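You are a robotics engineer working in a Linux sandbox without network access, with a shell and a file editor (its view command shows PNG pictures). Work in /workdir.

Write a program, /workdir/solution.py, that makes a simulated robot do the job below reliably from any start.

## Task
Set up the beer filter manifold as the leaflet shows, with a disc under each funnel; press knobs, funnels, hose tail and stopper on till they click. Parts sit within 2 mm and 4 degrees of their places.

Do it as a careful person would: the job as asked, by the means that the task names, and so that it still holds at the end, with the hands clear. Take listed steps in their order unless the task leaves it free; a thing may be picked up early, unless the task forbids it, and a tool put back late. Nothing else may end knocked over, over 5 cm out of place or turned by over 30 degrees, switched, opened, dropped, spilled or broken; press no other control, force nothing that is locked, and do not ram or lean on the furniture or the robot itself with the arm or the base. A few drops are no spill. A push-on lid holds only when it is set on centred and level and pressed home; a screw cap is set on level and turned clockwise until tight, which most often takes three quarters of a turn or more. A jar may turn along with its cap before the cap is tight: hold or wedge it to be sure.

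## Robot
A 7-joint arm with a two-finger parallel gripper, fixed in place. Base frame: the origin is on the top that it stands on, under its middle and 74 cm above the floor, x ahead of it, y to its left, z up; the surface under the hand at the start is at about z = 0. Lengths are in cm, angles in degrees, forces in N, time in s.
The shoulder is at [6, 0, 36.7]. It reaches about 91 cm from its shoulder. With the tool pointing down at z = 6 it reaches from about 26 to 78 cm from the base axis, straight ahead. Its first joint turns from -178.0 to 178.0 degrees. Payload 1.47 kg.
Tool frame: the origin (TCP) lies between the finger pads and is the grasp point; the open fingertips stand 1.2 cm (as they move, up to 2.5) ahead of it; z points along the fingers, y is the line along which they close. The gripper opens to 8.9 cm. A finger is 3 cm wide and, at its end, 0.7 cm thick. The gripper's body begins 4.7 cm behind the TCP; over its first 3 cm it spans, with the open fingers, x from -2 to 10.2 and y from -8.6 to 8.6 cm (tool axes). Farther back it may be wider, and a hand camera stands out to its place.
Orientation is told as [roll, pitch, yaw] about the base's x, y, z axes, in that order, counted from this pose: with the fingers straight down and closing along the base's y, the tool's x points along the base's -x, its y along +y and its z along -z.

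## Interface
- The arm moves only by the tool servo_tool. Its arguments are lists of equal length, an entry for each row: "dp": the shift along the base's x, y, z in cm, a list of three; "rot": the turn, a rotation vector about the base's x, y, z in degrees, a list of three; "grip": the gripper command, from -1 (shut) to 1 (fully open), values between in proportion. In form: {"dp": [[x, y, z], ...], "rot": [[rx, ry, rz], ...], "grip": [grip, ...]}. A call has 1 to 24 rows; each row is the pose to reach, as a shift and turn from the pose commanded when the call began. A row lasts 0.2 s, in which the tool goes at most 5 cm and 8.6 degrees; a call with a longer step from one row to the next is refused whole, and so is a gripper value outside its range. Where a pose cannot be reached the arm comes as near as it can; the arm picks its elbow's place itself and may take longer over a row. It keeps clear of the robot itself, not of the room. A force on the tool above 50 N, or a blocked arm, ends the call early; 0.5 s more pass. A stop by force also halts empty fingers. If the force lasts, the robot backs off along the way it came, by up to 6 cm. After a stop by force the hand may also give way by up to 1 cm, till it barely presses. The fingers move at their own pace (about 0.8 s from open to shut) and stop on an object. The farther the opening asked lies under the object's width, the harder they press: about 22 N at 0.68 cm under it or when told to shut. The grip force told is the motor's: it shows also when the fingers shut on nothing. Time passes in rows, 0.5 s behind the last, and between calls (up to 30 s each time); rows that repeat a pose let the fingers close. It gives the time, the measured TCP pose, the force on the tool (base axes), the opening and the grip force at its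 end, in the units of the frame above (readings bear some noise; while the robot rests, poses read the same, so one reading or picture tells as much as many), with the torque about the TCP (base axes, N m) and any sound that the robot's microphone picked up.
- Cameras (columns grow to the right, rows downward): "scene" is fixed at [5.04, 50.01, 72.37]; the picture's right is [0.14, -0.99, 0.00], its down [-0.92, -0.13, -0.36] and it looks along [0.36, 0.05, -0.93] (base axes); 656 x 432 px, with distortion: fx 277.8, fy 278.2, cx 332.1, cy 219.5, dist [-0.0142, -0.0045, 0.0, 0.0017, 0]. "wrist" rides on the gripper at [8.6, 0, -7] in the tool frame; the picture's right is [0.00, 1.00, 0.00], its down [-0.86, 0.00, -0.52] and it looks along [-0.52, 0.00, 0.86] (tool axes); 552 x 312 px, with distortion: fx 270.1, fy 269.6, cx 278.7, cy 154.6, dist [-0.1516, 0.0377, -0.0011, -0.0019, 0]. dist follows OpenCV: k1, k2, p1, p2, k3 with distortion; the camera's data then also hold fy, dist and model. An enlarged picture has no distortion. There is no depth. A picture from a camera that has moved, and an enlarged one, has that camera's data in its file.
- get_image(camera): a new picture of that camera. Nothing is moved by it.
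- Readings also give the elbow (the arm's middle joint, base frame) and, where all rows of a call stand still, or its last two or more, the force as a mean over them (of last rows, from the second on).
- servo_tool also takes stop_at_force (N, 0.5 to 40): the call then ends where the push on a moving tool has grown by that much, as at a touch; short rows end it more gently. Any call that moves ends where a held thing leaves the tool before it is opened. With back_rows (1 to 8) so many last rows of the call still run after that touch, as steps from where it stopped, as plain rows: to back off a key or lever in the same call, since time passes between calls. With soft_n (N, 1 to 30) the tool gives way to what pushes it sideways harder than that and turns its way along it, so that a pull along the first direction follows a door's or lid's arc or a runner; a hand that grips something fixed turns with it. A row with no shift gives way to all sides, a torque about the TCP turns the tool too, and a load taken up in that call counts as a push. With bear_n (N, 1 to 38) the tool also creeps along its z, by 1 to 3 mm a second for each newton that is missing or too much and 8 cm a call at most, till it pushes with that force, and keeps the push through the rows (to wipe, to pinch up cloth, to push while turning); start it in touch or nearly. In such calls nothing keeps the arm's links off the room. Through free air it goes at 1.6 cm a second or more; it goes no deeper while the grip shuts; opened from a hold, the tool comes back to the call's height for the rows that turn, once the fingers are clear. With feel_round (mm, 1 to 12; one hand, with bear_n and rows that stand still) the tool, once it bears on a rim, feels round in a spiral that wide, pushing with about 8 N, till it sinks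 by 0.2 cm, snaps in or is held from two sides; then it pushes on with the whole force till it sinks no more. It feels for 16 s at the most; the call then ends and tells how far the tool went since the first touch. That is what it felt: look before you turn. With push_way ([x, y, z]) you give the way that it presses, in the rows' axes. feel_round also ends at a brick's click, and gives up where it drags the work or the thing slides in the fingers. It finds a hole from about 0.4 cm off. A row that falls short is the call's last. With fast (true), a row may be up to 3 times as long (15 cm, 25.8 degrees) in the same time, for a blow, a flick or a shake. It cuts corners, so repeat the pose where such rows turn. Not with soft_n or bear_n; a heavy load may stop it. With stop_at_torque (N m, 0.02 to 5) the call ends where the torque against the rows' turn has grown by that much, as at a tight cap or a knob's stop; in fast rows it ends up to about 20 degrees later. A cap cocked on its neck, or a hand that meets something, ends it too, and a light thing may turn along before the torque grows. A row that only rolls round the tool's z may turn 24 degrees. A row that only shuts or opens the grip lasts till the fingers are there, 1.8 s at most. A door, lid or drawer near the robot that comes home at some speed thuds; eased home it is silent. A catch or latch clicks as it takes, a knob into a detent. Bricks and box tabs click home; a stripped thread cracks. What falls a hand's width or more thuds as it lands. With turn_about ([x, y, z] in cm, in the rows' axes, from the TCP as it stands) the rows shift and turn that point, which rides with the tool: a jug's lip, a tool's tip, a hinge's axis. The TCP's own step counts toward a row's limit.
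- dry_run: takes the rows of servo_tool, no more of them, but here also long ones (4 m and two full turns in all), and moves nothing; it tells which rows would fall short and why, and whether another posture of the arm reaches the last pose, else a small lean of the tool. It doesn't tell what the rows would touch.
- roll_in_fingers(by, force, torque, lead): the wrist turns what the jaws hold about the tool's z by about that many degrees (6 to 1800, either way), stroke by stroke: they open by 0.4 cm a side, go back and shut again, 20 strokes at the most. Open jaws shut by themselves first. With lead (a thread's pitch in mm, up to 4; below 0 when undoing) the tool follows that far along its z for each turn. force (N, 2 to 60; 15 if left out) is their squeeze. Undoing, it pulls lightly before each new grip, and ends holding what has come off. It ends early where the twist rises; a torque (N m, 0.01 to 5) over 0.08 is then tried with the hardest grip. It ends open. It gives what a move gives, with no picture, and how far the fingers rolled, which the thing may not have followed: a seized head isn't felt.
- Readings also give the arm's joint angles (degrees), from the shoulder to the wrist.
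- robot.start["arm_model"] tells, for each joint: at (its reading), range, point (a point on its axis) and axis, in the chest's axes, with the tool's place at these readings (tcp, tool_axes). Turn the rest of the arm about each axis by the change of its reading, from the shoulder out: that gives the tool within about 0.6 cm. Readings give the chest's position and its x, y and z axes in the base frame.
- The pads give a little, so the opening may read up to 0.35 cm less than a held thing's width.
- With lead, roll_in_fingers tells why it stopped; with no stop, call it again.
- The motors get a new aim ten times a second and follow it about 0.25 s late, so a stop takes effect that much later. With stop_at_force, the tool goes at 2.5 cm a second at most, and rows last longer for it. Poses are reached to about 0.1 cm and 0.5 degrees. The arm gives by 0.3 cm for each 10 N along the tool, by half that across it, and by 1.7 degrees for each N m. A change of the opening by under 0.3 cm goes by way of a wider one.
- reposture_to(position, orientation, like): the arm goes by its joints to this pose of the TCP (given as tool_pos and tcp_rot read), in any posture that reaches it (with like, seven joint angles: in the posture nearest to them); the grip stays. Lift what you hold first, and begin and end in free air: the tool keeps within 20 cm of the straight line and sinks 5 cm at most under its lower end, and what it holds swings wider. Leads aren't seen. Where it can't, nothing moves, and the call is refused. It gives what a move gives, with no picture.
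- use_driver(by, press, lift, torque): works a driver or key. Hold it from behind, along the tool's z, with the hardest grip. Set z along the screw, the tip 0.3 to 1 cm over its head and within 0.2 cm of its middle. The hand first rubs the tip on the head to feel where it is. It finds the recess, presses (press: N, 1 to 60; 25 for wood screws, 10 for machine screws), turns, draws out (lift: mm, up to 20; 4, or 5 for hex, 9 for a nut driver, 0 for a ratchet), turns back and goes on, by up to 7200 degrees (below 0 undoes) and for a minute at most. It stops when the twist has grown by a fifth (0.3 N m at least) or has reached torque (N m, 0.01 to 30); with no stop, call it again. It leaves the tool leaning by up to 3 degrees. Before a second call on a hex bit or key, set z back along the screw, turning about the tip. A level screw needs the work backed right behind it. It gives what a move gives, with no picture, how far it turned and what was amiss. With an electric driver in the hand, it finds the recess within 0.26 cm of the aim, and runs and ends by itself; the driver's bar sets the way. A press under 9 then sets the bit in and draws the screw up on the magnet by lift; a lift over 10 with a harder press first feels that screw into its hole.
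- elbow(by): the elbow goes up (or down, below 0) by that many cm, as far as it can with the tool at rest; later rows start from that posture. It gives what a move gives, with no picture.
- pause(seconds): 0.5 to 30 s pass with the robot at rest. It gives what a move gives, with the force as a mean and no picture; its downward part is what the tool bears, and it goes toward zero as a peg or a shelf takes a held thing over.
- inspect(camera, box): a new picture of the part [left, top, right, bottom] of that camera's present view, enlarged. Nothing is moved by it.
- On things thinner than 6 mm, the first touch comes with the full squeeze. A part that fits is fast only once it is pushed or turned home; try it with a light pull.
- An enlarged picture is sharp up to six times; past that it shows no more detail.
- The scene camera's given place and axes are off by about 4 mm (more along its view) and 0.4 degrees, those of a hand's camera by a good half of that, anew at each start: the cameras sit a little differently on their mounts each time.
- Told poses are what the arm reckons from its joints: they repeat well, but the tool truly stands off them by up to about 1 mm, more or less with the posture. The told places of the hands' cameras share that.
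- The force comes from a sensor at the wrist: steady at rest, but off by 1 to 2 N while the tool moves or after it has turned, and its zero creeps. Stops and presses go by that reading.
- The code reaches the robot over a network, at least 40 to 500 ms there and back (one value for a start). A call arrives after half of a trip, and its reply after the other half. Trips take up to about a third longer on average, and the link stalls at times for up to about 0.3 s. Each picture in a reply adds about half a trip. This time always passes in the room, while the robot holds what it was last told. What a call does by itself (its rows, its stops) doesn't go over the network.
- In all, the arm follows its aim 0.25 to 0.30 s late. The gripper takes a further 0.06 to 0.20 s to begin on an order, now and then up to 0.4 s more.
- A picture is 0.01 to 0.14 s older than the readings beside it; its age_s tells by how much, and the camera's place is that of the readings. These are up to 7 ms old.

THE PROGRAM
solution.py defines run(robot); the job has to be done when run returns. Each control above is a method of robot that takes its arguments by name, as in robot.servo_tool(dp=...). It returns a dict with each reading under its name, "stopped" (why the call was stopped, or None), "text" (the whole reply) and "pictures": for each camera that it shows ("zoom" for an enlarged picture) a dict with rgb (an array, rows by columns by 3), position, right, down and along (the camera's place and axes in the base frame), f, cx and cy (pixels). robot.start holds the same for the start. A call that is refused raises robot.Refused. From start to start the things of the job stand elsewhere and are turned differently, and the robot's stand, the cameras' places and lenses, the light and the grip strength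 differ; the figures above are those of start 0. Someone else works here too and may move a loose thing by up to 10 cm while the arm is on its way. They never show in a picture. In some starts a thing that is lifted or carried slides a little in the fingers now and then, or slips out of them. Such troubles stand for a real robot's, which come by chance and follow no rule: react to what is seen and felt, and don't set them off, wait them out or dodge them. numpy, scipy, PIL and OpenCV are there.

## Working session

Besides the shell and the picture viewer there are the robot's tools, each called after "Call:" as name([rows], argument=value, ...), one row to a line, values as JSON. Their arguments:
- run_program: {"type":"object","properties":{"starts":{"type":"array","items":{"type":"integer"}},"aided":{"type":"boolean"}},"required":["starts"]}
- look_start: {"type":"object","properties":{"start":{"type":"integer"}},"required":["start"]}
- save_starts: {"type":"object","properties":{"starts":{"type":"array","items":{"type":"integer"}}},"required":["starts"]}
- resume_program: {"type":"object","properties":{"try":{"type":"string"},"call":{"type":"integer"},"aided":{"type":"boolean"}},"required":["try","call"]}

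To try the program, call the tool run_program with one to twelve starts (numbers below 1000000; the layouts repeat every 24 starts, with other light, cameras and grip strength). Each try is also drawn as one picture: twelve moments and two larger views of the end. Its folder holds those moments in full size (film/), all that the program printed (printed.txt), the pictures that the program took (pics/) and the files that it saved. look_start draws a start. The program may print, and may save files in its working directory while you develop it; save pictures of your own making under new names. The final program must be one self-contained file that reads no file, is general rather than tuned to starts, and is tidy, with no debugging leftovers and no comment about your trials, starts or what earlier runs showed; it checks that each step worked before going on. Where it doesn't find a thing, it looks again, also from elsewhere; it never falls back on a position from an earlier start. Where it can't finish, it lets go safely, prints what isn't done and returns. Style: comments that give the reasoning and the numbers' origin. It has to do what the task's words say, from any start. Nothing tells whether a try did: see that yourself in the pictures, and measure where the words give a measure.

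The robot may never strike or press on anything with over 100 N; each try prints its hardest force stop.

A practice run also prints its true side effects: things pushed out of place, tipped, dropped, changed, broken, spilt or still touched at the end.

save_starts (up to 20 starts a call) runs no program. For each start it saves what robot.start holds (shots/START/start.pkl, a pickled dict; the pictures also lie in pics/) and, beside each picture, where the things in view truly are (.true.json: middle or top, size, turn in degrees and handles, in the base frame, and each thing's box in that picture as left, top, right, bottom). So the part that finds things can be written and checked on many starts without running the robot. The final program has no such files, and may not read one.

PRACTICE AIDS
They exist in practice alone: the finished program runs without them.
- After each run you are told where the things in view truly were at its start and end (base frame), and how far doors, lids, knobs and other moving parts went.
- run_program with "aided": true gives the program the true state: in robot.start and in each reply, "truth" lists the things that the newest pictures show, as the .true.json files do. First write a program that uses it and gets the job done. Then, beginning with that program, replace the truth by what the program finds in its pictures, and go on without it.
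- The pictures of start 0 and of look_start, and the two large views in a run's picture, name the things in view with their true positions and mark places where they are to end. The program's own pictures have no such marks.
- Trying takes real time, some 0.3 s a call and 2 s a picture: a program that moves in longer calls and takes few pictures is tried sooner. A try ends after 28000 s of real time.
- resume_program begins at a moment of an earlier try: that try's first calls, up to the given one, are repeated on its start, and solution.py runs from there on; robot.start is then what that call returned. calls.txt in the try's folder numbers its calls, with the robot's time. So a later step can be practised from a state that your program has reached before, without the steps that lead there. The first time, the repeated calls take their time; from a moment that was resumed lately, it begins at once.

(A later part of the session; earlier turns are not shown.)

```bash
cd /workdir; ls; ls src dev runs shots; wc -l src/*.py; cat src/a_geom.py src/b_view.py
```

```text
dev
pics
runs
shots
solution.py
src
start0
dev:
calib.py
e1.py
e2.py
e3.py
e4.py
e5.py
ld.py
lib0.py
mosaic.py
s.png
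s2.png
sheet.py

runs:
002_start1
003_start0
004_start0
005_start0
006_start0
007_start0
008_start3
008_start5
009_start0

shots:
0
1
10
11
2
3
4
5
6
7
8
9

src:
a_geom.py
b_view.py
c_parts.py
e_arm.py
  149 src/a_geom.py
  131 src/b_view.py
  140 src/c_parts.py
  208 src/e_arm.py
  628 total
import itertools
import re

import cv2
import numpy as np
from scipy.spatial.transform import Rotation

UP = np.array([0.0, 0.0, 1.0])


def unit(v):
    v = np.asarray(v, float)
    return v / np.maximum(np.linalg.norm(v, axis=-1, keepdims=True), 1e-12)


def turn(vector):
    """The matrix of a rotation vector in degrees."""
    return Rotation.from_rotvec(np.asarray(vector, float), degrees=True).as_matrix()


def turn_vector(matrix):
    return Rotation.from_matrix(matrix).as_rotvec(degrees=True)


def swing(a, b):
    """The rotation vector of the shortest turn from direction a to direction b."""
    normal = np.cross(a, b)
    if np.linalg.norm(normal) < 1e-9:
        normal = across(a)
    return unit(normal) * angle(a, b)


def angle(a, b):
    return np.degrees(np.arctan2(np.linalg.norm(np.cross(a, b)), np.dot(a, b)))


def across(axis):
    """Some unit vector at right angles to the axis."""
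    return unit(np.cross(axis, np.eye(3)[np.argmin(np.abs(axis))]))


def wrap(degrees):
    return (degrees + 180.0) % 360.0 - 180.0


def bearing(v):
    return np.degrees(np.arctan2(v[1], v[0]))


def level(degrees):
    """The level unit vector with that bearing."""
    return np.array([np.cos(np.radians(degrees)), np.sin(np.radians(degrees)), 0.0])


def apart(a, b):
    """The distance between two points as seen from above."""
    return np.hypot(a[0] - b[0], a[1] - b[1])


class Pose:
    """A rigid motion: the place and the axes (columns) of one frame in another."""

    def __init__(self, place=(0.0, 0.0, 0.0), axes=np.eye(3)):
        self.place, self.axes = np.array(place, float), np.array(axes, float)

    def __matmul__(self, other):
        return Pose(self.apply(other.place), self.axes @ other.axes)

    def inverse(self):
        return Pose(-self.place @ self.axes, self.axes.T)

    def apply(self, points):
        return np.asarray(points, float) @ self.axes.T + self.place

    def local(self, points):
        return (np.asarray(points, float) - self.place) @ self.axes

    def shifted(self, shift):
        return Pose(self.place + shift, self.axes)

    def turned(self, vector, about):
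        matrix = turn(vector)
        return Pose(about + matrix @ (self.place - about), matrix @ self.axes)

    @property
    def axis(self):
        return self.axes[:, 2]


def standing(foot, axis=UP):
    """The pose of a round part from the middle of its foot and its axis."""
    return Pose(foot, turn(swing(UP, axis)))


class Shape:
    """A solid of revolution, given by its half section: (radius, height) corners, counterclockwise."""

    CELL = 0.02

    def __init__(self, section, unseen=()):
        self.section = np.array(section, float)
        self.radius, self.height = self.section.max(0)
        self.bottom = self.section[:, 1].min()
        self.middle = np.array([0.0, 0.0, (self.bottom + self.height) / 2])
        self.bound = np.hypot(self.radius, (self.height - self.bottom) / 2)
        self.rims = [i for i, (r, _) in enumerate(self.section) if r > 0 and i not in unseen]
        cells = (self.section - [0, self.bottom]) / self.CELL + [0, 1]
        size = np.ceil(cells.max(0)).astype(int) + 3
        solid = np.zeros(size[::-1], np.uint8)
        cv2.fillPoly(solid, [np.round(cells * 16).astype(np.int32)], 1, shift=4)
        # Worn down by two cells, so that a point on the surface does not hide itself.
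        self.solid = cv2.erode(solid, np.ones((5, 5), np.uint8)).astype(bool)

    def hides(self, points, eye):
        """Which of the points (own frame) does the solid hide from the eye?"""
        ways = unit(eye - points)
        nearest = np.einsum("ij,ij->i", self.middle - points, ways)
        close = np.linalg.norm(points + nearest[:, None] * ways - self.middle, axis=1) < self.bound
        steps = np.maximum(nearest[close, None] + np.arange(-self.bound, self.bound, 0.06), 0)
        samples = points[close, None] + steps[..., None] * ways[close, None]
        rows = np.clip((samples[..., 2] - self.bottom) / self.CELL + 1.5, 0, len(self.solid) - 1)
        columns = np.minimum(np.hypot(samples[..., 0], samples[..., 1]) / self.CELL + 0.5, self.solid.shape[1] - 1)
        hidden = np.zeros(len(points), bool)
        hidden[close] = self.solid[rows.astype(int), columns.astype(int)].any(1)
        return hidden

    def edges(self, eye, spacing):
        """Points and tangents (own frame) of the rims and side outlines that show from the eye."""
        points, tangents = [], []
        for r, z in self.section[self.rims]:
            phi = np.linspace(0, 2 * np.pi, int(2 * np.pi * r / spacing) + 8, endpoint=False)
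            points.append(np.c_[r * np.cos(phi), r * np.sin(phi), z + 0 * phi])
            tangents.append(np.c_[-np.sin(phi), np.cos(phi), 0 * phi])
        for (r0, z0), (r1, z1) in zip(self.section, self.section[1:]):
            if z1 - z0 < 0.2 or r0 == 0:
                continue
            # A cone's outline lies where its normal is at right angles to the line of sight.
            cosine = (r0 + (r1 - r0) / (z1 - z0) * (eye[2] - z0)) / max(np.hypot(eye[0], eye[1]), 1e-6)
            if abs(cosine) < 1:
                for phi in np.arctan2(eye[1], eye[0]) + np.arccos(cosine) * np.array([-1, 1]):
                    ends = np.array([[r * np.cos(phi), r * np.sin(phi), z] for r, z in ((r0, z0), (r1, z1))])
                    count = int(np.linalg.norm(np.cross(ends[1] - ends[0], unit(eye - ends[0]))) / spacing) + 1
                    points.append(ends[0] + np.outer((np.arange(count) + 0.5) / count, ends[1] - ends[0]))
                    tangents.append(np.tile(unit(ends[1] - ends[0]), (count, 1)))
        points, tangents = np.vstack(points), np.vstack(tangents)
        seen = ~self.hides(points, eye)
        return points[seen], tangents[seen]


class View:
    """A picture, freed of lens distortion, with its camera and its edge field."""

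    def __init__(self, picture, mount=Pose()):
        self.told = Pose(picture["position"], np.array([picture[k] for k in ("right", "down", "along")]).T)
        self.camera = self.told @ mount
        self.f, self.centre = picture["f"], np.array([picture["cx"], picture["cy"]])
        self.tool, self.screens = None, []
        rgb = np.ascontiguousarray(picture["rgb"])
        self.valid = np.full(rgb.shape[:2], 255, np.uint8)
        if picture.get("dist") is not None:
            lens = np.array([[self.f, 0, self.centre[0]], [0, picture["fy"], self.centre[1]], [0, 0, 1]])
            size = (np.array(rgb.shape[1::-1]) * 1.2).astype(int)
            self.centre = self.centre * 1.2
            ideal = np.array([[self.f, 0, self.centre[0]], [0, self.f, self.centre[1]], [0, 0, 1]])
            maps = cv2.initUndistortRectifyMap(lens, np.array(picture["dist"], float), None, ideal, size.tolist(), cv2.CV_32FC1)
            rgb = cv2.remap(rgb, *maps, cv2.INTER_CUBIC, borderMode=cv2.BORDER_REPLICATE)
            self.valid = cv2.remap(self.valid, *maps, cv2.INTER_NEAREST)
        # Enlarged pictures are black where they reach beyond the camera's own.
        self.valid[cv2.dilate((rgb.max(2) > 0).astype(np.uint8), np.ones((3, 3), np.uint8)) == 0] = 0
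        self.valid = cv2.erode(self.valid, np.ones((7, 7), np.uint8), borderValue=0)
        self.rgb = cv2.GaussianBlur(rgb.astype(np.float32), (0, 0), 0.9)
        self.slopes = [cv2.Sobel(self.rgb, cv2.CV_32F, *order, scale=1 / 8) for order in ((1, 0), (0, 1))]
        # Most of a picture is bare table, so the lower slopes measure the grain.
        self.grain = max(np.percentile(np.linalg.norm(self.slopes[0], axis=2)[self.valid > 0], 35), 0.25)
        self.field = edge_field(*self.slopes, self.grain) * (self.valid > 0)[..., None]

    def pixels(self, points):
        seen = self.camera.local(points)
        return seen[..., :2] / np.maximum(seen[..., 2:], 0.1) * self.f + self.centre

    def rays(self, pixels):
        flat = (np.asarray(pixels, float) - self.centre) / self.f
        return np.concatenate([flat, np.ones_like(flat[..., :1])], -1) @ self.camera.axes.T

    def at_height(self, pixels, z):
        rays = self.rays(pixels)
        return self.camera.place + rays * (z - self.camera.place[2]) / np.minimum(rays[..., 2:], -1e-3)

    def scale(self, point):
        """Pixels to the centimetre at that point."""
        return self.f / max(self.camera.local(point)[2], 1.0)

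    def shows(self, points):
        return sample(self.valid, self.pixels(points)) > 200

    def normals(self, points, tangents):
        along = unit(self.pixels(points + 0.01 * tangents) - self.pixels(points))
        return np.c_[-along[:, 1], along[:, 0]]


def sample(image, pixels):
    """The image's values at fractional pixels; 0 outside it."""
    pixels = np.asarray(pixels, np.float32)
    if pixels.size == 0:
        return np.zeros(pixels.shape[:-1] + image.shape[2:], image.dtype)
    grid = pixels if pixels.ndim == 3 else pixels.reshape(-1, 1, 2)
    return cv2.remap(image, np.ascontiguousarray(grid), None, cv2.INTER_LINEAR).reshape(pixels.shape[:-1] + image.shape[2:])


def edge_field(dx, dy, grain):
    """Edge directions as doubled angles (so their sign drops out), of length 1 for a clear edge and 0 for grain."""
    xx, yy, xy = (dx * dx).sum(2), (dy * dy).sum(2), (dx * dy).sum(2)
    return np.dstack([xx - yy, 2 * xy]) / (xx + yy + (3 * grain) ** 2)[..., None]


def doubled(normals):
    return np.c_[normals[:, 0] ** 2 - normals[:, 1] ** 2, 2 * normals[:, 0] * normals[:, 1]]


def outline(view, pieces, screens=(), spacing=4.0):
    """The edge points and tangents that the view shows of the pieces ((shape, pose) pairs), every few pixels."""
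    eye, found = view.camera.place, []
    for shape, pose in pieces:
        points, tangents = shape.edges(pose.local(eye), spacing / view.scale(pose.place))
        points, tangents = pose.apply(points), tangents @ pose.axes.T
        seen = view.shows(points)
        for other, other_pose in [*pieces, *screens]:
            if other_pose is not pose and seen.any():
                seen[seen] = ~other.hides(other_pose.local(points[seen]), other_pose.local(eye))
        found.append((points[seen], tangents[seen]))
    return np.vstack([f[0] for f in found]), np.vstack([f[1] for f in found])


def agreement(view, points, tangents):
    """How well the picture's edges follow an outline: near 1 for a perfect match, near 0 by chance."""
    if len(points) < 12:
        return 0.0
    field = sample(view.field, view.pixels(points))
    return float((field * doubled(view.normals(points, tangents))).sum(1).mean())


class EdgeSearch:
    """The picture's edges within reach (pixels) of each point of an outline, measured along its normal."""

    def __init__(self, view, points, tangents, reach):
        normals, seen = view.normals(points, tangents), view.camera.local(points)
        steps = np.arange(-reach, reach + 0.1, 0.5)
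        grid = view.pixels(points)[:, None] + steps[:, None] * normals[:, None]
        dx, dy = (sample(slope, grid) for slope in view.slopes)
        slope = np.linalg.norm(dx * normals[:, None, :1] + dy * normals[:, None, 1:], axis=2)
        before, here, after = slope[:, :-2], slope[:, 1:-1], slope[:, 2:]
        self.offsets = steps[1:-1] + 0.25 * np.clip((after - before) / np.maximum(2 * here - before - after, 1e-6), -2, 2)
        strength = np.maximum((sample(view.field, grid[:, 1:-1]) * doubled(normals)[:, None]).sum(2), 0)
        self.strength = strength ** 2 * ((here > before) & (here >= after))
        # How many pixels each point moves along its normal for a shift of 1 cm in the room.
        rates = np.c_[normals, -(normals * seen[:, :2]).sum(1) / seen[:, 2]] * view.f / seen[:, 2:]
        self.rates, self.points = rates @ view.camera.axes.T, points

    def motion(self, about, axes=np.eye(3)):
        """The same for shifts along the axes (cm) and turns round them (degrees), as six columns."""
        return np.c_[self.rates @ axes, np.radians(np.cross(self.points - about, self.rates) @ axes)]


def settle(searches, rates, spreads, blurs, so_far=0.0):
    """The change of the unknowns that lays the outlines on the picture's edges.

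    Each point is drawn to the edges near it, with a range (blurs, pixels) that shrinks step by step,
    so that it ends on one edge or lets go. Spreads are the unknowns' expected sizes.
    """
    offsets, strength = (np.vstack([getattr(s, name) for s in searches]) for name in ("offsets", "strength"))
    change, stiffness = np.zeros(rates.shape[1]), 4 / np.asarray(spreads, float) ** 2
    for blur in np.repeat(blurs, 3):
        pull = strength * np.exp(-0.5 * ((offsets - (rates @ change)[:, None]) / blur) ** 2)
        total = pull.sum(1)
        aims, weights = (pull * offsets).sum(1) / (total + 1e-9), total / (total + 0.2) / blur ** 2
        change = np.linalg.solve((rates.T * weights) @ rates + np.diag(stiffness),
                                 rates.T @ (weights * aims) - stiffness * so_far)
    return change
```

```bash
cd /workdir; cat src/c_parts.py
```

```text
class Block:
    """An obstacle: a box, or a cylinder round its own z, and the margin that its doubtful place asks for."""

    def __init__(self, pose, half, margin, is_round=False):
        self.pose, self.half, self.margin, self.is_round = pose, np.array(half, float), margin, is_round

    def distance(self, points):
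        out = np.abs(self.pose.local(points))
        if self.is_round:
            out = np.stack([np.hypot(out[..., 0], out[..., 1]), out[..., 2]], -1) - self.half[1:]
        else:
            out = out - self.half
        return np.linalg.norm(np.maximum(out, 0), axis=-1) + np.minimum(out.max(-1), 0) - self.margin

    def hides(self, points, eye):
        """Which of the points (own frame) does the box hide from the eye?"""
        ways = eye - points + 1e-9
        low, high = (-self.half - points) / ways, (self.half - points) / ways
        return np.minimum(np.maximum(low, high).min(1), 1) > np.maximum(np.minimum(low, high).max(1), 0)


def box(pose, low, high, margin):
    low, high = np.array(low, float), np.array(high, float)
    return Block(pose @ Pose((low + high) / 2), (high - low) / 2, margin)


def drums(pose, sizes, margin):
    """Cylinders round the pose's z, each given by radius, lower end and upper end."""
    return [Block(pose @ Pose((0, 0, (low + high) / 2)), (r, r, (high - low) / 2), margin, True) for r, low, high in sizes]


class Kind:
    """A sort of part.

    bulk: cylinders that enclose it. tilts: the angles of its axis at which it can rest on a table.
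    width, hold: the diameter that the pads grip, and its height over the foot; bite: how far the
    fingertips go past that height. entry: how far it goes into or over its seat.
    """

    def __init__(self, name, colour, shape, bulk, tilts, width, hold, bite, entry, clicks):
        self.name, self.colour, self.shape, self.bulk, self.tilts = name, colour, shape, bulk, tilts
        self.width, self.hold, self.bite, self.entry, self.clicks = width, hold, bite, entry, clicks

    def resting(self, spot, tilt, heading=0.0):
        """Its pose on the table with its middle over the spot and its top leaning toward the heading."""
        axes = turn([0, 0, heading]) @ turn([0, tilt, 0])
        foot = np.array([spot[0], spot[1], 0.0]) - axes @ self.shape.middle * [1, 1, 0]
        r, z = self.shape.section.T
        return Pose(foot - UP * (z * axes[2, 2] - r * abs(axes[2, 0])).min(), axes)

    def middle(self, pose):
        return pose.apply(self.shape.middle)

    def balls(self):
        """Balls (x, y, z, radius) that stand for it in clearance tests."""
        return np.array([[*level(a)[:2] * (r - 0.3), z, 0.3] for r, low, high in self.bulk
                         for z in np.linspace(low + 0.3, high - 0.3, int((high - low) / 2) + 2) for a in range(0, 360, 45)])


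# All sections are in cm, measured from close pictures of the parts from several sides.
KNOB = Kind("valve knob", "green", Shape([(0, 0), (1.19, 0), (1.2, 1.87), (1.07, 2), (0, 2)]),
            bulk=[(1.2, 0, 2)], tilts=(0, 90, 180), width=2.4, hold=1.2, bite=0.8, entry=1.1, clicks=True)
TAIL = Kind("hose tail", "red",
            Shape([(0, 0), (0.5, 0), (0.59, 0.09), (0.59, 1.4), (1.04, 1.4), (1.04, 2.8), (0.56, 2.8), (0.46, 3.5),
                   (0.57, 3.5), (0.46, 4.2), (0.57, 4.2), (0.46, 4.9), (0, 4.9)], unseen=(1, 7, 9)),
            bulk=[(0.6, 0, 4.9), (1.05, 1.4, 2.8)], tilts=(0, 90), width=2.1, hold=2.2, bite=0.55, entry=1.4, clicks=True)
STOPPER = Kind("stopper", "black",
               Shape([(0, 0), (0.5, 0), (0.59, 0.09), (0.59, 1.4), (1.03, 1.4), (1.03, 3.05), (0.9, 3.2), (0, 3.2)], unseen=(1,)),
               bulk=[(0.6, 0, 1.4), (1.05, 1.4, 3.2)], tilts=(0, 90, 180), width=2.1, hold=2.3, bite=0.65, entry=1.4, clicks=True)
HEAD = Kind("filter head", "steel",
            Shape([(0, 0), (0.7, 0), (0.8, 0.1), (0.8, 2.6), (1.4, 2.6), (1.4, 3), (2.4, 4), (2.4, 5.2), (2.31, 5.3),
                   (2.16, 5.3), (2.05, 5.18), (2.05, 4.97), (0, 4.97)], unseen=(1,)),
            bulk=[(0.8, 0, 2.6), (1.7, 2.6, 3.5), (2.4, 3.5, 5.3)], tilts=(0, 70, 90, 180),
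            width=4.8, hold=4.6, bite=1.1, entry=2.6, clicks=False)
DISC = Kind("disc", "white", Shape([(0, 0), (1.99, 0), (1.99, 0.56), (0, 0.6)]),
            bulk=[(2, 0, 0.6)], tilts=(0,), width=4.0, hold=0.35, bite=0.15, entry=0.3, clicks=False)
FUNNEL = Kind("funnel", "amber",
              Shape([(2.45, 0), (2.89, 0), (2.89, 1.4), (2.47, 1.4), (2.82, 6.8), (2.48, 6.8), (2.15, 1.4), (1.85, 1.4),
                     (1.85, 1), (2.45, 1)], unseen=(6, 7, 8, 9)),
              bulk=[(2.9, 0, 1.4), (2.8, 1.4, 6.8)], tilts=(0, 90, 180), width=5.6, hold=6.3, bite=1.4, entry=0.8, clicks=True)
LID = Kind("lid", "blue",
           Shape([(0, 0), (2.29, 0), (2.4, 0.68), (2.9, 0.68), (2.9, 0.9), (2.8, 1), (0.8, 1), (0.8, 2.6), (0.6, 2.8), (0, 2.8)]),
           bulk=[(2.4, 0, 0.7), (2.9, 0.7, 1), (0.8, 1, 2.8)], tilts=(0, 143, 180),
           width=1.6, hold=1.95, bite=0.7, entry=0.7, clicks=False)
KINDS = (KNOB, TAIL, STOPPER, HEAD, DISC, FUNNEL, LID)  # the order of the leaflet's steps

# The manifold's own round fittings, with heights over the table.
SOCKET = Shape([(0, 5.5), (1.4, 5.5), (1.4, 8.2), (1, 8.2), (0.84, 8), (0.84, 5.7), (0, 5.7)], unseen=(1, 5))
PORT = Shape([(0, 5.1), (1.15, 5.1), (1.15, 6.4), (0.78, 6.4), (0.63, 6.24), (0.63, 5.3), (0, 5.3)], unseen=(1, 5))
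VALVE = Shape([(0, 2.1), (1.15, 2.1), (1.15, 4.7), (1.05, 4.8), (0.4, 4.8), (0.4, 5.78), (0.28, 5.9), (0, 5.9)])


class Station:
    """A fitting of the manifold, the parts that it takes (kind, height of the foot), and how many are on."""

    def __init__(self, name, fitting, x, y, takes):
        self.name, self.fitting, self.spot, self.takes, self.filled = name, fitting, np.array([x, y, 0.0]), takes, 0

    def wants(self):
        return self.takes[self.filled][0] if self.filled < len(self.takes) else None

    def seat(self, manifold, layer=None):
        return manifold @ Pose(self.spot + UP * self.takes[self.filled if layer is None else layer][1])

    def pieces(self, manifold):
        return [(self.fitting, manifold @ Pose(self.spot))] + [
            (kind.shape, self.seat(manifold, layer)) for layer, (kind, _) in enumerate(self.takes[:self.filled])]

    def blocks(self, manifold):
        blocks = drums(manifold @ Pose(self.spot), [(self.fitting.radius, 2, 4.8 if self.fitting is VALVE else self.fitting.height)], 0.05)
        if self.fitting is VALVE:
            blocks += drums(manifold @ Pose(self.spot), [(0.4, 4.8, 5.9)], 0.05)
        for layer, (kind, _) in enumerate(self.takes[:self.filled]):
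            blocks += drums(self.seat(manifold, layer), kind.bulk, 0.05)
        return blocks


def manifold_stations():
    """The manifold's frame lies on the table under its middle socket, with x toward the red port."""
    stack = [(HEAD, 5.6), (DISC, 10.58), (FUNNEL, 10.1), (LID, 16.22)]
    columns = (("left", -9.5), ("middle", 0.0), ("right", 9.5))
    return ([Station(f"{name} valve", VALVE, x, -5.2, [(KNOB, 4.8)]) for name, x in columns]
            + [Station("red port", PORT, 15.5, 0, [(TAIL, 5.0)]), Station("black port", PORT, -15.5, 0, [(STOPPER, 5.0)])]
            + [Station(f"{name} socket", SOCKET, x, 0, stack) for name, x in columns])


def manifold_frame_blocks(pose):
    """The pipe, the valves' arms and the two gabled end plates."""
    blocks = [Block(pose @ Pose((0, 0, 3.7), turn([0, 90, 0])), (1.5, 1.5, 18), 0.1, True)]
    blocks += [box(pose, (x - 0.7, -5, 2.8), (x + 0.7, 0, 4.4), 0.1) for x in (-9.5, 0, 9.5)]
    for x in (-18.1, 18.1):
        blocks += [box(pose, (x - 0.65, -y, 0), (x + 0.65, y, z), 0.1) for y, z in ((2.8, 6.3), (4.4, 5.2), (6.1, 3.6))]
    return blocks


# The robot's mounting plate on its foot, its column, and the post on the plate's back corner.
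ROBOT_STAND = ([box(Pose(), (-14, -13, 6.3), (14.2, 21.5, 10.1), 0.4)] + drums(Pose(), [(15, 0, 2)], 0.3)
               + drums(Pose((6, 0, 0)), [(6.5, 10, 36)], 0.5) + drums(Pose((-10, 17, 0)), [(4, 10, 150)], 1.5))
```

```bash
cd /workdir; cat src/e_arm.py; cat dev/e5.py; cat dev/ld.py dev/sheet.py
```

```text
class Setback(Exception):
    """A step did not work; the job may go on from a fresh look."""


class Dropped(Setback):
    """The held part has left the fingers."""


DOWN = np.diag([-1.0, 1.0, -1.0])  # the tool's axes at roll, pitch and yaw 0
SHOULDER = np.array([6.0, 0.0, 0.0])
WIDEST = 8.88


def hand(place, heading, lean=0.0):
    """A tool pose with the camera toward the heading and the fingers leaning that way from straight down."""
    return Pose(place, turn([0, 0, heading - 180]) @ DOWN @ turn([0, lean, 0]))


def fingertip(gap):
    """How far the fingertips stand ahead of the TCP: they swing on links 5.5 cm long."""
    return np.sqrt(5.5 ** 2 - (gap / 2 - 0.85) ** 2) - 3.0


def hand_balls(gap):
    """Balls (x, y, z, radius) in the tool frame that enclose the hand at this opening."""
    tip, y = fingertip(gap), gap / 2
    finger = ([(x, y + 0.35, tip - 0.33, 0.35) for x in (-1.3, -0.65, 0, 0.65, 1.3)]
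              + [(x, y + 0.7, tip - back, 0.7) for x in (-1, 0, 1) for back in (1.35, 2.4, 3.5)]
              + [(0, y + out, tip - back, 1.6) for out, back in ((1.5, 4.9), (2.6, 6.0), (3.7, 7.2), (3.2, 8.6))])
    half = finger + [(0, 1, -6.9, 2.3), (0, 3.2, -7, 2.4), (0, 2.5, -10, 3.5), (0, 2, -14, 4.1)]
    middle = ([(9.3, 0, -8.2, 2.6), (6, 0, -11, 1.6), (-4, 0, -9.2, 2.4), (-4, 0, -11.5, 2.4)]  # the camera, and the box on the back
              + [(0, 0, z, 5.2) for z in (-18, -22, -26)])
    return np.array(half + [(x, -side, z, r) for x, side, z, r in half] + middle)


def finger_screens(tool, gap):
    """The fingers as things that hide parts of a picture."""
    tip = fingertip(gap)
    fingers = [box(tool, (-1.7, low, tip - 7), (1.7, low + 1.8, tip + 0.1), 0) for low in (gap / 2 - 0.05, -gap / 2 - 1.75)]
    links = [box(tool, (-1.7, low, tip - 9), (1.7, low + 5, tip - 3.9), 0) for low in (gap / 2, -gap / 2 - 5)]
    return [(block, block.pose) for block in fingers + links]


def placed(balls, poses):
    """The balls at each of the poses: an array of poses by balls by 4."""
    places, axes = np.array([p.place for p in poses]), np.array([p.axes for p in poses])
    centres = balls[:, :3] @ axes.transpose(0, 2, 1) + places[:, None]
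    return np.concatenate([centres, np.broadcast_to(balls[:, 3:], centres.shape[:2] + (1,))], -1)


def clearances(balls, blocks):
    """The least gap between each set of balls and each block: an array of sets by blocks."""
    low, high = (balls[..., :3] - balls[..., 3:]).min((0, 1)), (balls[..., :3] + balls[..., 3:]).max((0, 1))
    gaps = np.full((len(balls), len(blocks)), 99.0)
    for i, block in enumerate(blocks):
        if np.linalg.norm(block.pose.place - np.clip(block.pose.place, low, high)) < np.linalg.norm(block.half) + 5:
            gaps[:, i] = (block.distance(balls[..., :3]) - balls[..., 3]).min(1)
    return gaps


class Kinematics:
    """The arm's joints as robot.start tells them."""

    def __init__(self, start):
        model, chest = start["arm_model"], np.array(start["chest position"])
        self.at, self.axes, self.points = np.array(model["at"]), unit(model["axis"]), np.array(model["point"]) + chest
        self.tool = Pose(np.array(model["tcp"]) + chest, Rotation.from_matrix(np.array(model["tool_axes"]).T).as_matrix())
        # A few degrees are kept from each stop; below 30 the elbow is all but straight.
        self.limits = np.array(model["range"]) + [5.0, -5.0]
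        self.limits[3] = 30, self.limits[3, 1] + 2

    def forward(self, joints):
        """For rows of joint angles: the tool's places and axes, and the joints' points and axes."""
        axes, shift, points, ways = np.tile(np.eye(3), (len(joints), 1, 1)), np.zeros((len(joints), 3)), [], []
        for j, (way, point) in enumerate(zip(self.axes, self.points)):
            points.append(axes @ point + shift)
            ways.append(axes @ way)
            axes = axes @ turn(np.outer(joints[:, j] - self.at[j], way))
            shift = points[-1] - axes @ point
        return axes @ self.tool.place + shift, axes @ self.tool.axes, np.stack(points, 1), np.stack(ways, 1)

    def poses(self, joints):
        return [Pose(*both) for both in zip(*self.forward(joints)[:2])]

    def solve(self, poses, seeds=None):
        """Joint angles for each pose, with the elbow up or else near the seeds, and whether they reach it."""
        places, axes = np.array([p.place for p in poses]), np.array([p.axes for p in poses])
        if seeds is None:
            wrists = places - 24 * axes[:, :, 2] - SHOULDER
            base = bearing(wrists.T)
            heading = np.array([bearing(turn(swing(a[:, 2], -UP)) @ a[:, 0]) for a in axes])
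            seeds = np.outer(np.ones(len(poses)), [0, 10, 0, 120, 0, 50, 0])
            seeds[:, 0], seeds[:, 6] = base, wrap(base - heading)
        joints = np.array(np.broadcast_to(seeds, (len(poses), 7)), float)
        rest = joints.copy()
        for step in range(45):
            now, now_axes, points, ways = self.forward(joints)
            # A radian of turn counts like 20 cm, about the hand's length.
            error = np.c_[places - now, 20 * np.radians(turn_vector(axes @ now_axes.transpose(0, 2, 1)))]
            rates = np.concatenate([np.cross(ways, now[:, None] - points), 20 * ways], 2)
            inverse = rates @ np.linalg.inv(rates.transpose(0, 2, 1) @ rates + (9 if step < 15 else 0.5) * np.eye(6))
            wish = np.clip(joints, *(self.limits + [6, -6]).T) - joints
            wish[:, 2] += 0.5 * (rest - joints)[:, 2]
            wish = np.radians(wish) * (step < 35)
            change = wish + np.einsum("nji,ni->nj", inverse, error - np.einsum("nji,nj->ni", rates, wish))
            change = np.degrees(change) / np.maximum(np.abs(change).max(1, keepdims=True) / 0.3, 1)
            joints = np.clip(joints + change, *self.limits.T)
        return joints, np.linalg.norm(error, axis=1) < 0.1

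    def link_balls(self, joints):
        """Balls along the forearm, from the elbow to the wrist."""
        points = self.forward(joints)[2]
        centres = np.stack([points[:, 3] + (points[:, 5] - points[:, 3]) * t for t in np.linspace(0, 1, 6)], 1)
        return np.concatenate([centres, np.full(centres.shape[:2] + (1,), 7.5)], 2)


class Arm:
    """The robot's controls, with the pose last commanded, the latest readings and the sounds heard."""

    def __init__(self, robot):
        self.robot, self.kinematics, self.sounds = robot, Kinematics(robot.start), []
        self.holding, self.grip = False, 1.0
        self.note(robot.start)
        self.aim, self.lens = self.tool, robot.start["pictures"]["wrist"]
        self.told_mount = self.tool.inverse() @ View(self.lens).told
        self.mount_error = Pose()

    def note(self, reading):
        self.tool = Pose(reading["tool_pos"], Rotation.from_euler("xyz", reading["tcp_rot"], degrees=True).as_matrix() @ DOWN)
        self.joints, self.force = np.array(reading["joint angles"]), np.array(reading["contact_force"])
        self.gap = reading["finger_gap"]
        self.sounds += re.findall(r"snap|click|pop|thud", " ".join(re.findall(r"heard:.*", reading["text"])))

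    def run(self, control, aim, **arguments):
        """Make a call that should end with the tool commanded to the aim; True if it ran to its end."""
        reading = getattr(self.robot, control)(**arguments)
        self.note(reading)
        self.aim = self.tool if reading["stopped"] or aim is None else aim
        if self.holding and "left the" in (reading["stopped"] or ""):
            self.holding = False
            raise Dropped("it slipped out of the fingers")
        return not reading["stopped"]

    def rows(self, poses, **options):
        for first in range(0, len(poses), 24):
            batch = poses[first:first + 24]
            if not self.run("servo_tool", batch[-1], grip=[self.grip] * len(batch), **self.offsets(batch), **options):
                return False
        return True

    def offsets(self, poses):
        return dict(dp=[(p.place - self.aim.place).tolist() for p in poses],
                    rot=[turn_vector(p.axes @ self.aim.axes.T).tolist() for p in poses])

    def line(self, goal, step=2.5, **options):
        """Go straight to the goal, by that many cm a row; True if nothing stopped the tool."""
        return self.rows(between(self.aim, goal, step)[1:], **options)

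    def can_follow(self, poses):
        return "fall short" not in self.robot.dry_run(grip=[self.grip] * len(poses), **self.offsets(poses))["text"]

    def open_to(self, gap):
        self.grip = float(np.clip(2 * gap / WIDEST - 1, -1, 1))
        self.rows([self.aim])

    def by_joints(self, joints, pose):
        turned = Rotation.from_matrix(pose.axes @ DOWN).as_euler("xyz", degrees=True)
        try:
            return self.run("reposture_to", pose, position=pose.place.tolist(), orientation=turned.tolist(), like=joints.tolist())
        except self.robot.Refused as refusal:
            raise Setback(f"the arm can't go there ({refusal})") from refusal

    def camera(self, tool=None):
        return (tool or self.tool) @ self.told_mount @ self.mount_error

    def wide_view(self):
        return self.framed(self.robot.get_image(camera="wrist")["pictures"]["wrist"])

    def enlarged(self, corners):
        return self.framed(self.robot.inspect(camera="wrist", box=[int(c) for c in corners])["pictures"]["zoom"])

    def framed(self, picture):
        view = View(picture, self.mount_error)
        view.tool = view.told @ self.told_mount.inverse()
        view.screens = finger_screens(view.tool, self.gap)
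        return view

    def close_view(self, points, room):
        """An enlarged picture of the points, with that much room (cm) round each."""
        lens, size = self.lens, np.array(self.lens["rgb"].shape[1::-1])
        around = (np.reshape(points, (-1, 1, 3)) + room * np.vstack([np.eye(3), -np.eye(3)])).reshape(-1, 3)
        seen = self.camera().local(around)
        seen = np.c_[np.clip(seen[:, :2] / np.maximum(seen[:, 2:], 1), -1.3, 1.3), np.ones(len(seen))]
        matrix = np.array([[lens["f"], 0, lens["cx"]], [0, lens["fy"], lens["cy"]], [0, 0, 1]])
        pixels = cv2.projectPoints(seen, np.zeros(3), np.zeros(3), matrix, np.array(lens["dist"], float))[0][:, 0]
        # The picture keeps the camera's proportions, and is sharp up to six times.
        half = size / 2 * np.clip((np.ptp(pixels, axis=0) / size).max(), 1 / 5, 1)
        middle = np.clip((pixels.min(0) + pixels.max(0)) / 2, half, size - half)
        return self.enlarged([*(middle - half), *(middle + half)])


def between(a, b, step):
    """Poses from a to b, both included, at most that many cm and 6 degrees apart."""
    shift, spin = b.place - a.place, turn_vector(b.axes @ a.axes.T)
    count = int(max(np.linalg.norm(shift) / step, np.linalg.norm(spin) / 6)) + 1
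    return [Pose(a.place + shift * t, turn(spin * t) @ a.axes) for t in np.linspace(0, 1, count + 1)]


_log=open("log.txt","w")
def print(*a): _log.write(" ".join(map(str,a))+"\n"); _log.flush()
def run(robot):
    A=Arm(robot); K=A.kinematics
    A.line(Pose([*A.tool.place[:2],42],A.tool.axes),4)
    ths=list(range(-108,109,18))
    if A.tool.place[1]>0: ths=ths[::-1]
    for i,th in enumerate(ths):
        g=hand(SHOULDER+40*level(th)+45*UP,th+90,18)
        q,ok=K.solve([g]); q=q[0]; n=int(np.abs(q-A.joints)[0]//45)+1; q0=A.joints
        for k in range(1,n+1):
            qq=q0+(q-q0)*k/n; A.by_joints(qq,K.poses(qq[None])[0] if k<n else g)
        print(th,ok,q.round(1),A.joints,(A.tool.place-g.place).round(2),turn_vector(A.tool.axes@g.axes.T).round(2))
        A.enlarged([236,14,516,172])
        if i%2==0: A.enlarged([76,14,356,172])
import json,cv2,numpy as np,glob
def load(f):
    d=json.load(open(f.replace('.png','.json')))
    d={k:(np.array(v) if isinstance(v,list) else v) for k,v in d.items()}
    d['rgb']=cv2.imread(f)[...,::-1].copy(); d['file']=f; return d
def Rc(p): return np.array([p['right'],p['down'],p['along']]).T
def proj(p,X):
    v=(np.asarray(X,float)-p['position'])@Rc(p); return v[...,:2]/v[...,2:]*p['f']+[p['cx'],p['cy']]
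def ray(p,u): return Rc(p)@np.array([(u[0]-p['cx'])/p['f'],(u[1]-p['cy'])/p['f'],1])
def atz(p,u,z): d=ray(p,u); return p['position']+d*(z-p['position'][2])/d[2]
def tri(obs):
    A=np.zeros((3,3));b=np.zeros(3)
    for p,u in obs:
        d=ray(p,u);d/=np.linalg.norm(d);M=np.eye(3)-np.outer(d,d);A+=M;b+=M@p['position']
    return np.linalg.solve(A,b)
import sys,cv2,numpy as np
def sheet(files,out,cols=3,scale=1.0,label=True):
    ims=[cv2.imread(f) for f in files]
    ims=[cv2.resize(i,None,fx=scale,fy=scale,interpolation=cv2.INTER_AREA if scale<1 else cv2.INTER_CUBIC) for i in ims]
    h=max(i.shape[0] for i in ims);w=max(i.shape[1] for i in ims)
    rows=(len(ims)+cols-1)//cols
    S=np.zeros((rows*h,cols*w,3),np.uint8)
    for k,i in enumerate(ims):
        if label: cv2.putText(i,files[k][-34:],(4,14),0,0.45,(0,255,255),1)
        S[k//cols*h:k//cols*h+i.shape[0],k%cols*w:k%cols*w+i.shape[1]]=i
    cv2.imwrite(out,S)
if __name__=='__main__':
    sheet(sys.argv[4:],sys.argv[1],int(sys.argv[2]),float(sys.argv[3]))
```

Call:
run_program(starts=[0], aided=true)

```text
start 0: the program ran to its end; ended at 28 s after 35 calls; force stops 0; side effects: none; picture: runs/010_start0/film.png
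truly, at the start (base frame, cm): filter manifold middle [28.4, 20.9, 4.1], turned 90.0 degrees; filter head middle [17.4, 17.7, 2.7], turned 69.0 degrees; sintered disc middle [26.0, -3.2, 2.1], turned -89.0 degrees; funnel lid middle [43.5, 52.7, 1.4], turned 167.0 degrees; filter head middle [36.3, -22.3, 2.7], turned 13.0 degrees; sintered disc middle [26.1, -11.2, 2.1], turned -89.0 degrees; funnel lid middle [1.0, 69.1, 1.4], turned 148.0 degrees; filter head middle [49.6, -14.6, 2.7], turned -108.0 degrees; sintered disc middle [26.2, -19.2, 2.1], turned -89.0 degrees; funnel lid middle [18.9, 50.4, 1.4], turned -82.0 degrees; filter funnel middle [6.9, 45.0, 3.4], turned -99.0 degrees; valve knob middle [44.7, 62.9, 1.0], turned 53.0 degrees; filter funnel middle [10.0, 56.3, 3.4], turned 95.0 degrees; valve knob middle [29.8, 72.3, 1.0], turned -39.0 degrees; filter funnel middle [19.8, 65.2, 3.4], turned 17.0 degrees; valve knob middle [33.0, 65.1, 1.0], turned 159.0 degrees
truly, at the end (base frame, cm): filter manifold middle [28.4, 20.9, 4.1], turned 90.0 degrees; filter head middle [17.4, 17.7, 2.7], turned 69.0 degrees; sintered disc middle [26.0, -3.2, 2.1], turned -89.0 degrees; funnel lid middle [43.5, 52.7, 1.4], turned 167.0 degrees; filter head middle [36.3, -22.3, 2.7], turned 13.0 degrees; sintered disc middle [26.1, -11.2, 2.1], turned -89.0 degrees; funnel lid middle [1.0, 69.1, 1.4], turned 148.0 degrees; filter head middle [49.6, -14.6, 2.7], turned -108.0 degrees; sintered disc middle [26.2, -19.2, 2.1], turned -89.0 degrees; funnel lid middle [18.9, 50.4, 1.4], turned -82.0 degrees; filter funnel middle [6.9, 45.0, 3.4], turned -99.0 degrees; valve knob middle [44.7, 62.9, 1.0], turned 53.0 degrees; filter funnel middle [10.0, 56.3,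 3.4], turned 95.0 degrees; valve knob middle [29.8, 72.3, 1.0], turned -39.0 degrees; filter funnel middle [19.8, 65.2, 3.4], turned 17.0 degrees; valve knob middle [33.0, 65.1, 1.0], turned 159.0 degrees
```

```bash
cd /workdir; cat runs/010_start0/log.txt; cat runs/010_start0/calls.txt | head -50; ls runs/010_start0/pics | head -50; python dev/sheet.py dev/s.png 4 0.7 runs/010_start0/pics/*_zoom.png
```

```text
108 [ True] [  97.5  -13.8    0.   112.4   17.8   85.1 -102.6] [  95.2  -13.8    2.1  112.2   17.8   85.4 -102.8] [ 0.03 -0.08  0.  ] [-0.09 -0.34  0.06]
90 [ True] [  79.5  -13.8    0.   112.4   17.8   85.1 -102.6] [  77.8  -13.7    1.6  112.2   18.1   85.2 -102.8] [-0.1   0.03 -0.05] [-0.1  -0.    0.03]
72 [ True] [  61.5  -13.8    0.   112.4   17.8   85.1 -102.6] [  60.3  -13.7    0.9  112.2   18.1   85.3 -102.7] [0.02 0.01 0.03] [-0.03  0.22 -0.27]
54 [ True] [  43.5  -13.8    0.   112.3   17.8   85.1 -102.6] [  43.4  -13.7    0.   112.2   17.9   85.3 -102.8] [-0.02  0.03 -0.01] [0.04 0.22 0.13]
36 [ True] [  25.5  -13.8    0.   112.3   17.8   85.1 -102.6] [  25.6  -13.8    0.   112.3   17.8   85.2 -102.6] [-0.11  0.08 -0.01] [0.02 0.14 0.13]
18 [ True] [   7.5  -13.8    0.   112.3   17.8   85.1 -102.6] [ 7.500e+00 -1.380e+01 -1.000e-01  1.123e+02  1.800e+01  8.530e+01
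 -1.025e+02] [-0.05  0.01  0.01] [ 0.26  0.18 -0.17]
0 [ True] [ -10.5  -13.8    0.   112.3   17.8   85.1 -102.6] [ -10.1  -14.    -0.3  112.5   17.7   85.1 -102.3] [-0.08  0.02  0.04] [ 0.    0.1  -0.17]
-18 [ True] [ -28.5  -13.8    0.   112.3   17.8   85.1 -102.6] [ -26.3  -13.8   -1.9  112.2   17.3   85.1 -102.3] [-0.01  0.07  0.05] [0.03 0.09 0.23]
-36 [ True] [ -46.5  -13.8    0.   112.3   17.8   85.1 -102.6] [ -46.3  -13.8   -0.2  112.3   17.7   85.2 -102.9] [-0.04  0.03  0.03] [ 0.08 -0.06  0.3 ]
-54 [ True] [ -64.5  -13.8    0.   112.3   17.8   85.1 -102.6] [ -61.8  -13.9   -2.4  112.5   17.4   84.9 -102.1] [-0.02  0.06 -0.01] [ 0.12 -0.16 -0.2 ]
-72 [ True] [ -82.5  -13.8    0.   112.3   17.8   85.1 -102.6] [ -78.5  -13.8   -3.3  112.4   17.1   84.7 -101.7] [ 0.11  0.   -0.01] [ 0.   0.  -0.1]
-90 [ True] [-100.5  -13.8    0.   112.3   17.8   85.1 -102.6] [ -96.1  -13.8   -3.9  112.4   17.    84.9 -102. ] [-0.    0.04 -0.05] [ 0.  -0.2  0.1]
-108 [ True] [-118.5  -13.8    0.   112.3   17.8   85.1 -102.6] [-113.6  -13.9   -4.3  112.4   16.9   84.9 -101.7] [0.   0.06 0.03] [ 0.03 -0.22 -0.17]
1 1.1 s servo_tool
2 3.4 s reposture_to
3 4.8 s reposture_to
4 4.9 s inspect
5 5.2 s inspect
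6 7.3 s reposture_to
7 7.5 s inspect
8 8.8 s reposture_to
9 9.0 s inspect
10 9.2 s inspect
11 10.6 s reposture_to
12 10.7 s inspect
13 12.8 s reposture_to
14 13.0 s inspect
15 13.2 s inspect
16 14.6 s reposture_to
17 14.8 s inspect
18 16.1 s reposture_to
19 16.2 s inspect
20 16.5 s inspect
21 18.6 s reposture_to
22 18.7 s inspect
23 20.1 s reposture_to
24 20.2 s inspect
25 20.5 s inspect
26 21.7 s reposture_to
27 21.9 s inspect
28 24.0 s reposture_to
29 24.1 s inspect
30 24.4 s inspect
31 25.7 s reposture_to
32 25.9 s inspect
33 27.2 s reposture_to
34 27.3 s inspect
35 27.6 s inspect
000_scene.json
000_scene.png
000_wrist.json
000_wrist.png
004_zoom.json
004_zoom.png
005_zoom.json
005_zoom.png
008_zoom.json
008_zoom.png
010_zoom.json
010_zoom.png
011_zoom.json
011_zoom.png
014_zoom.json
014_zoom.png
016_zoom.json
016_zoom.png
017_zoom.json
017_zoom.png
019_zoom.json
019_zoom.png
022_zoom.json
022_zoom.png
023_zoom.json
023_zoom.png
025_zoom.json
025_zoom.png
027_zoom.json
027_zoom.png
028_zoom.json
028_zoom.png
031_zoom.json
031_zoom.png
033_zoom.json
033_zoom.png
034_zoom.json
034_zoom.png
036_zoom.json
036_zoom.png
039_zoom.json
039_zoom.png
040_zoom.json
040_zoom.png
```

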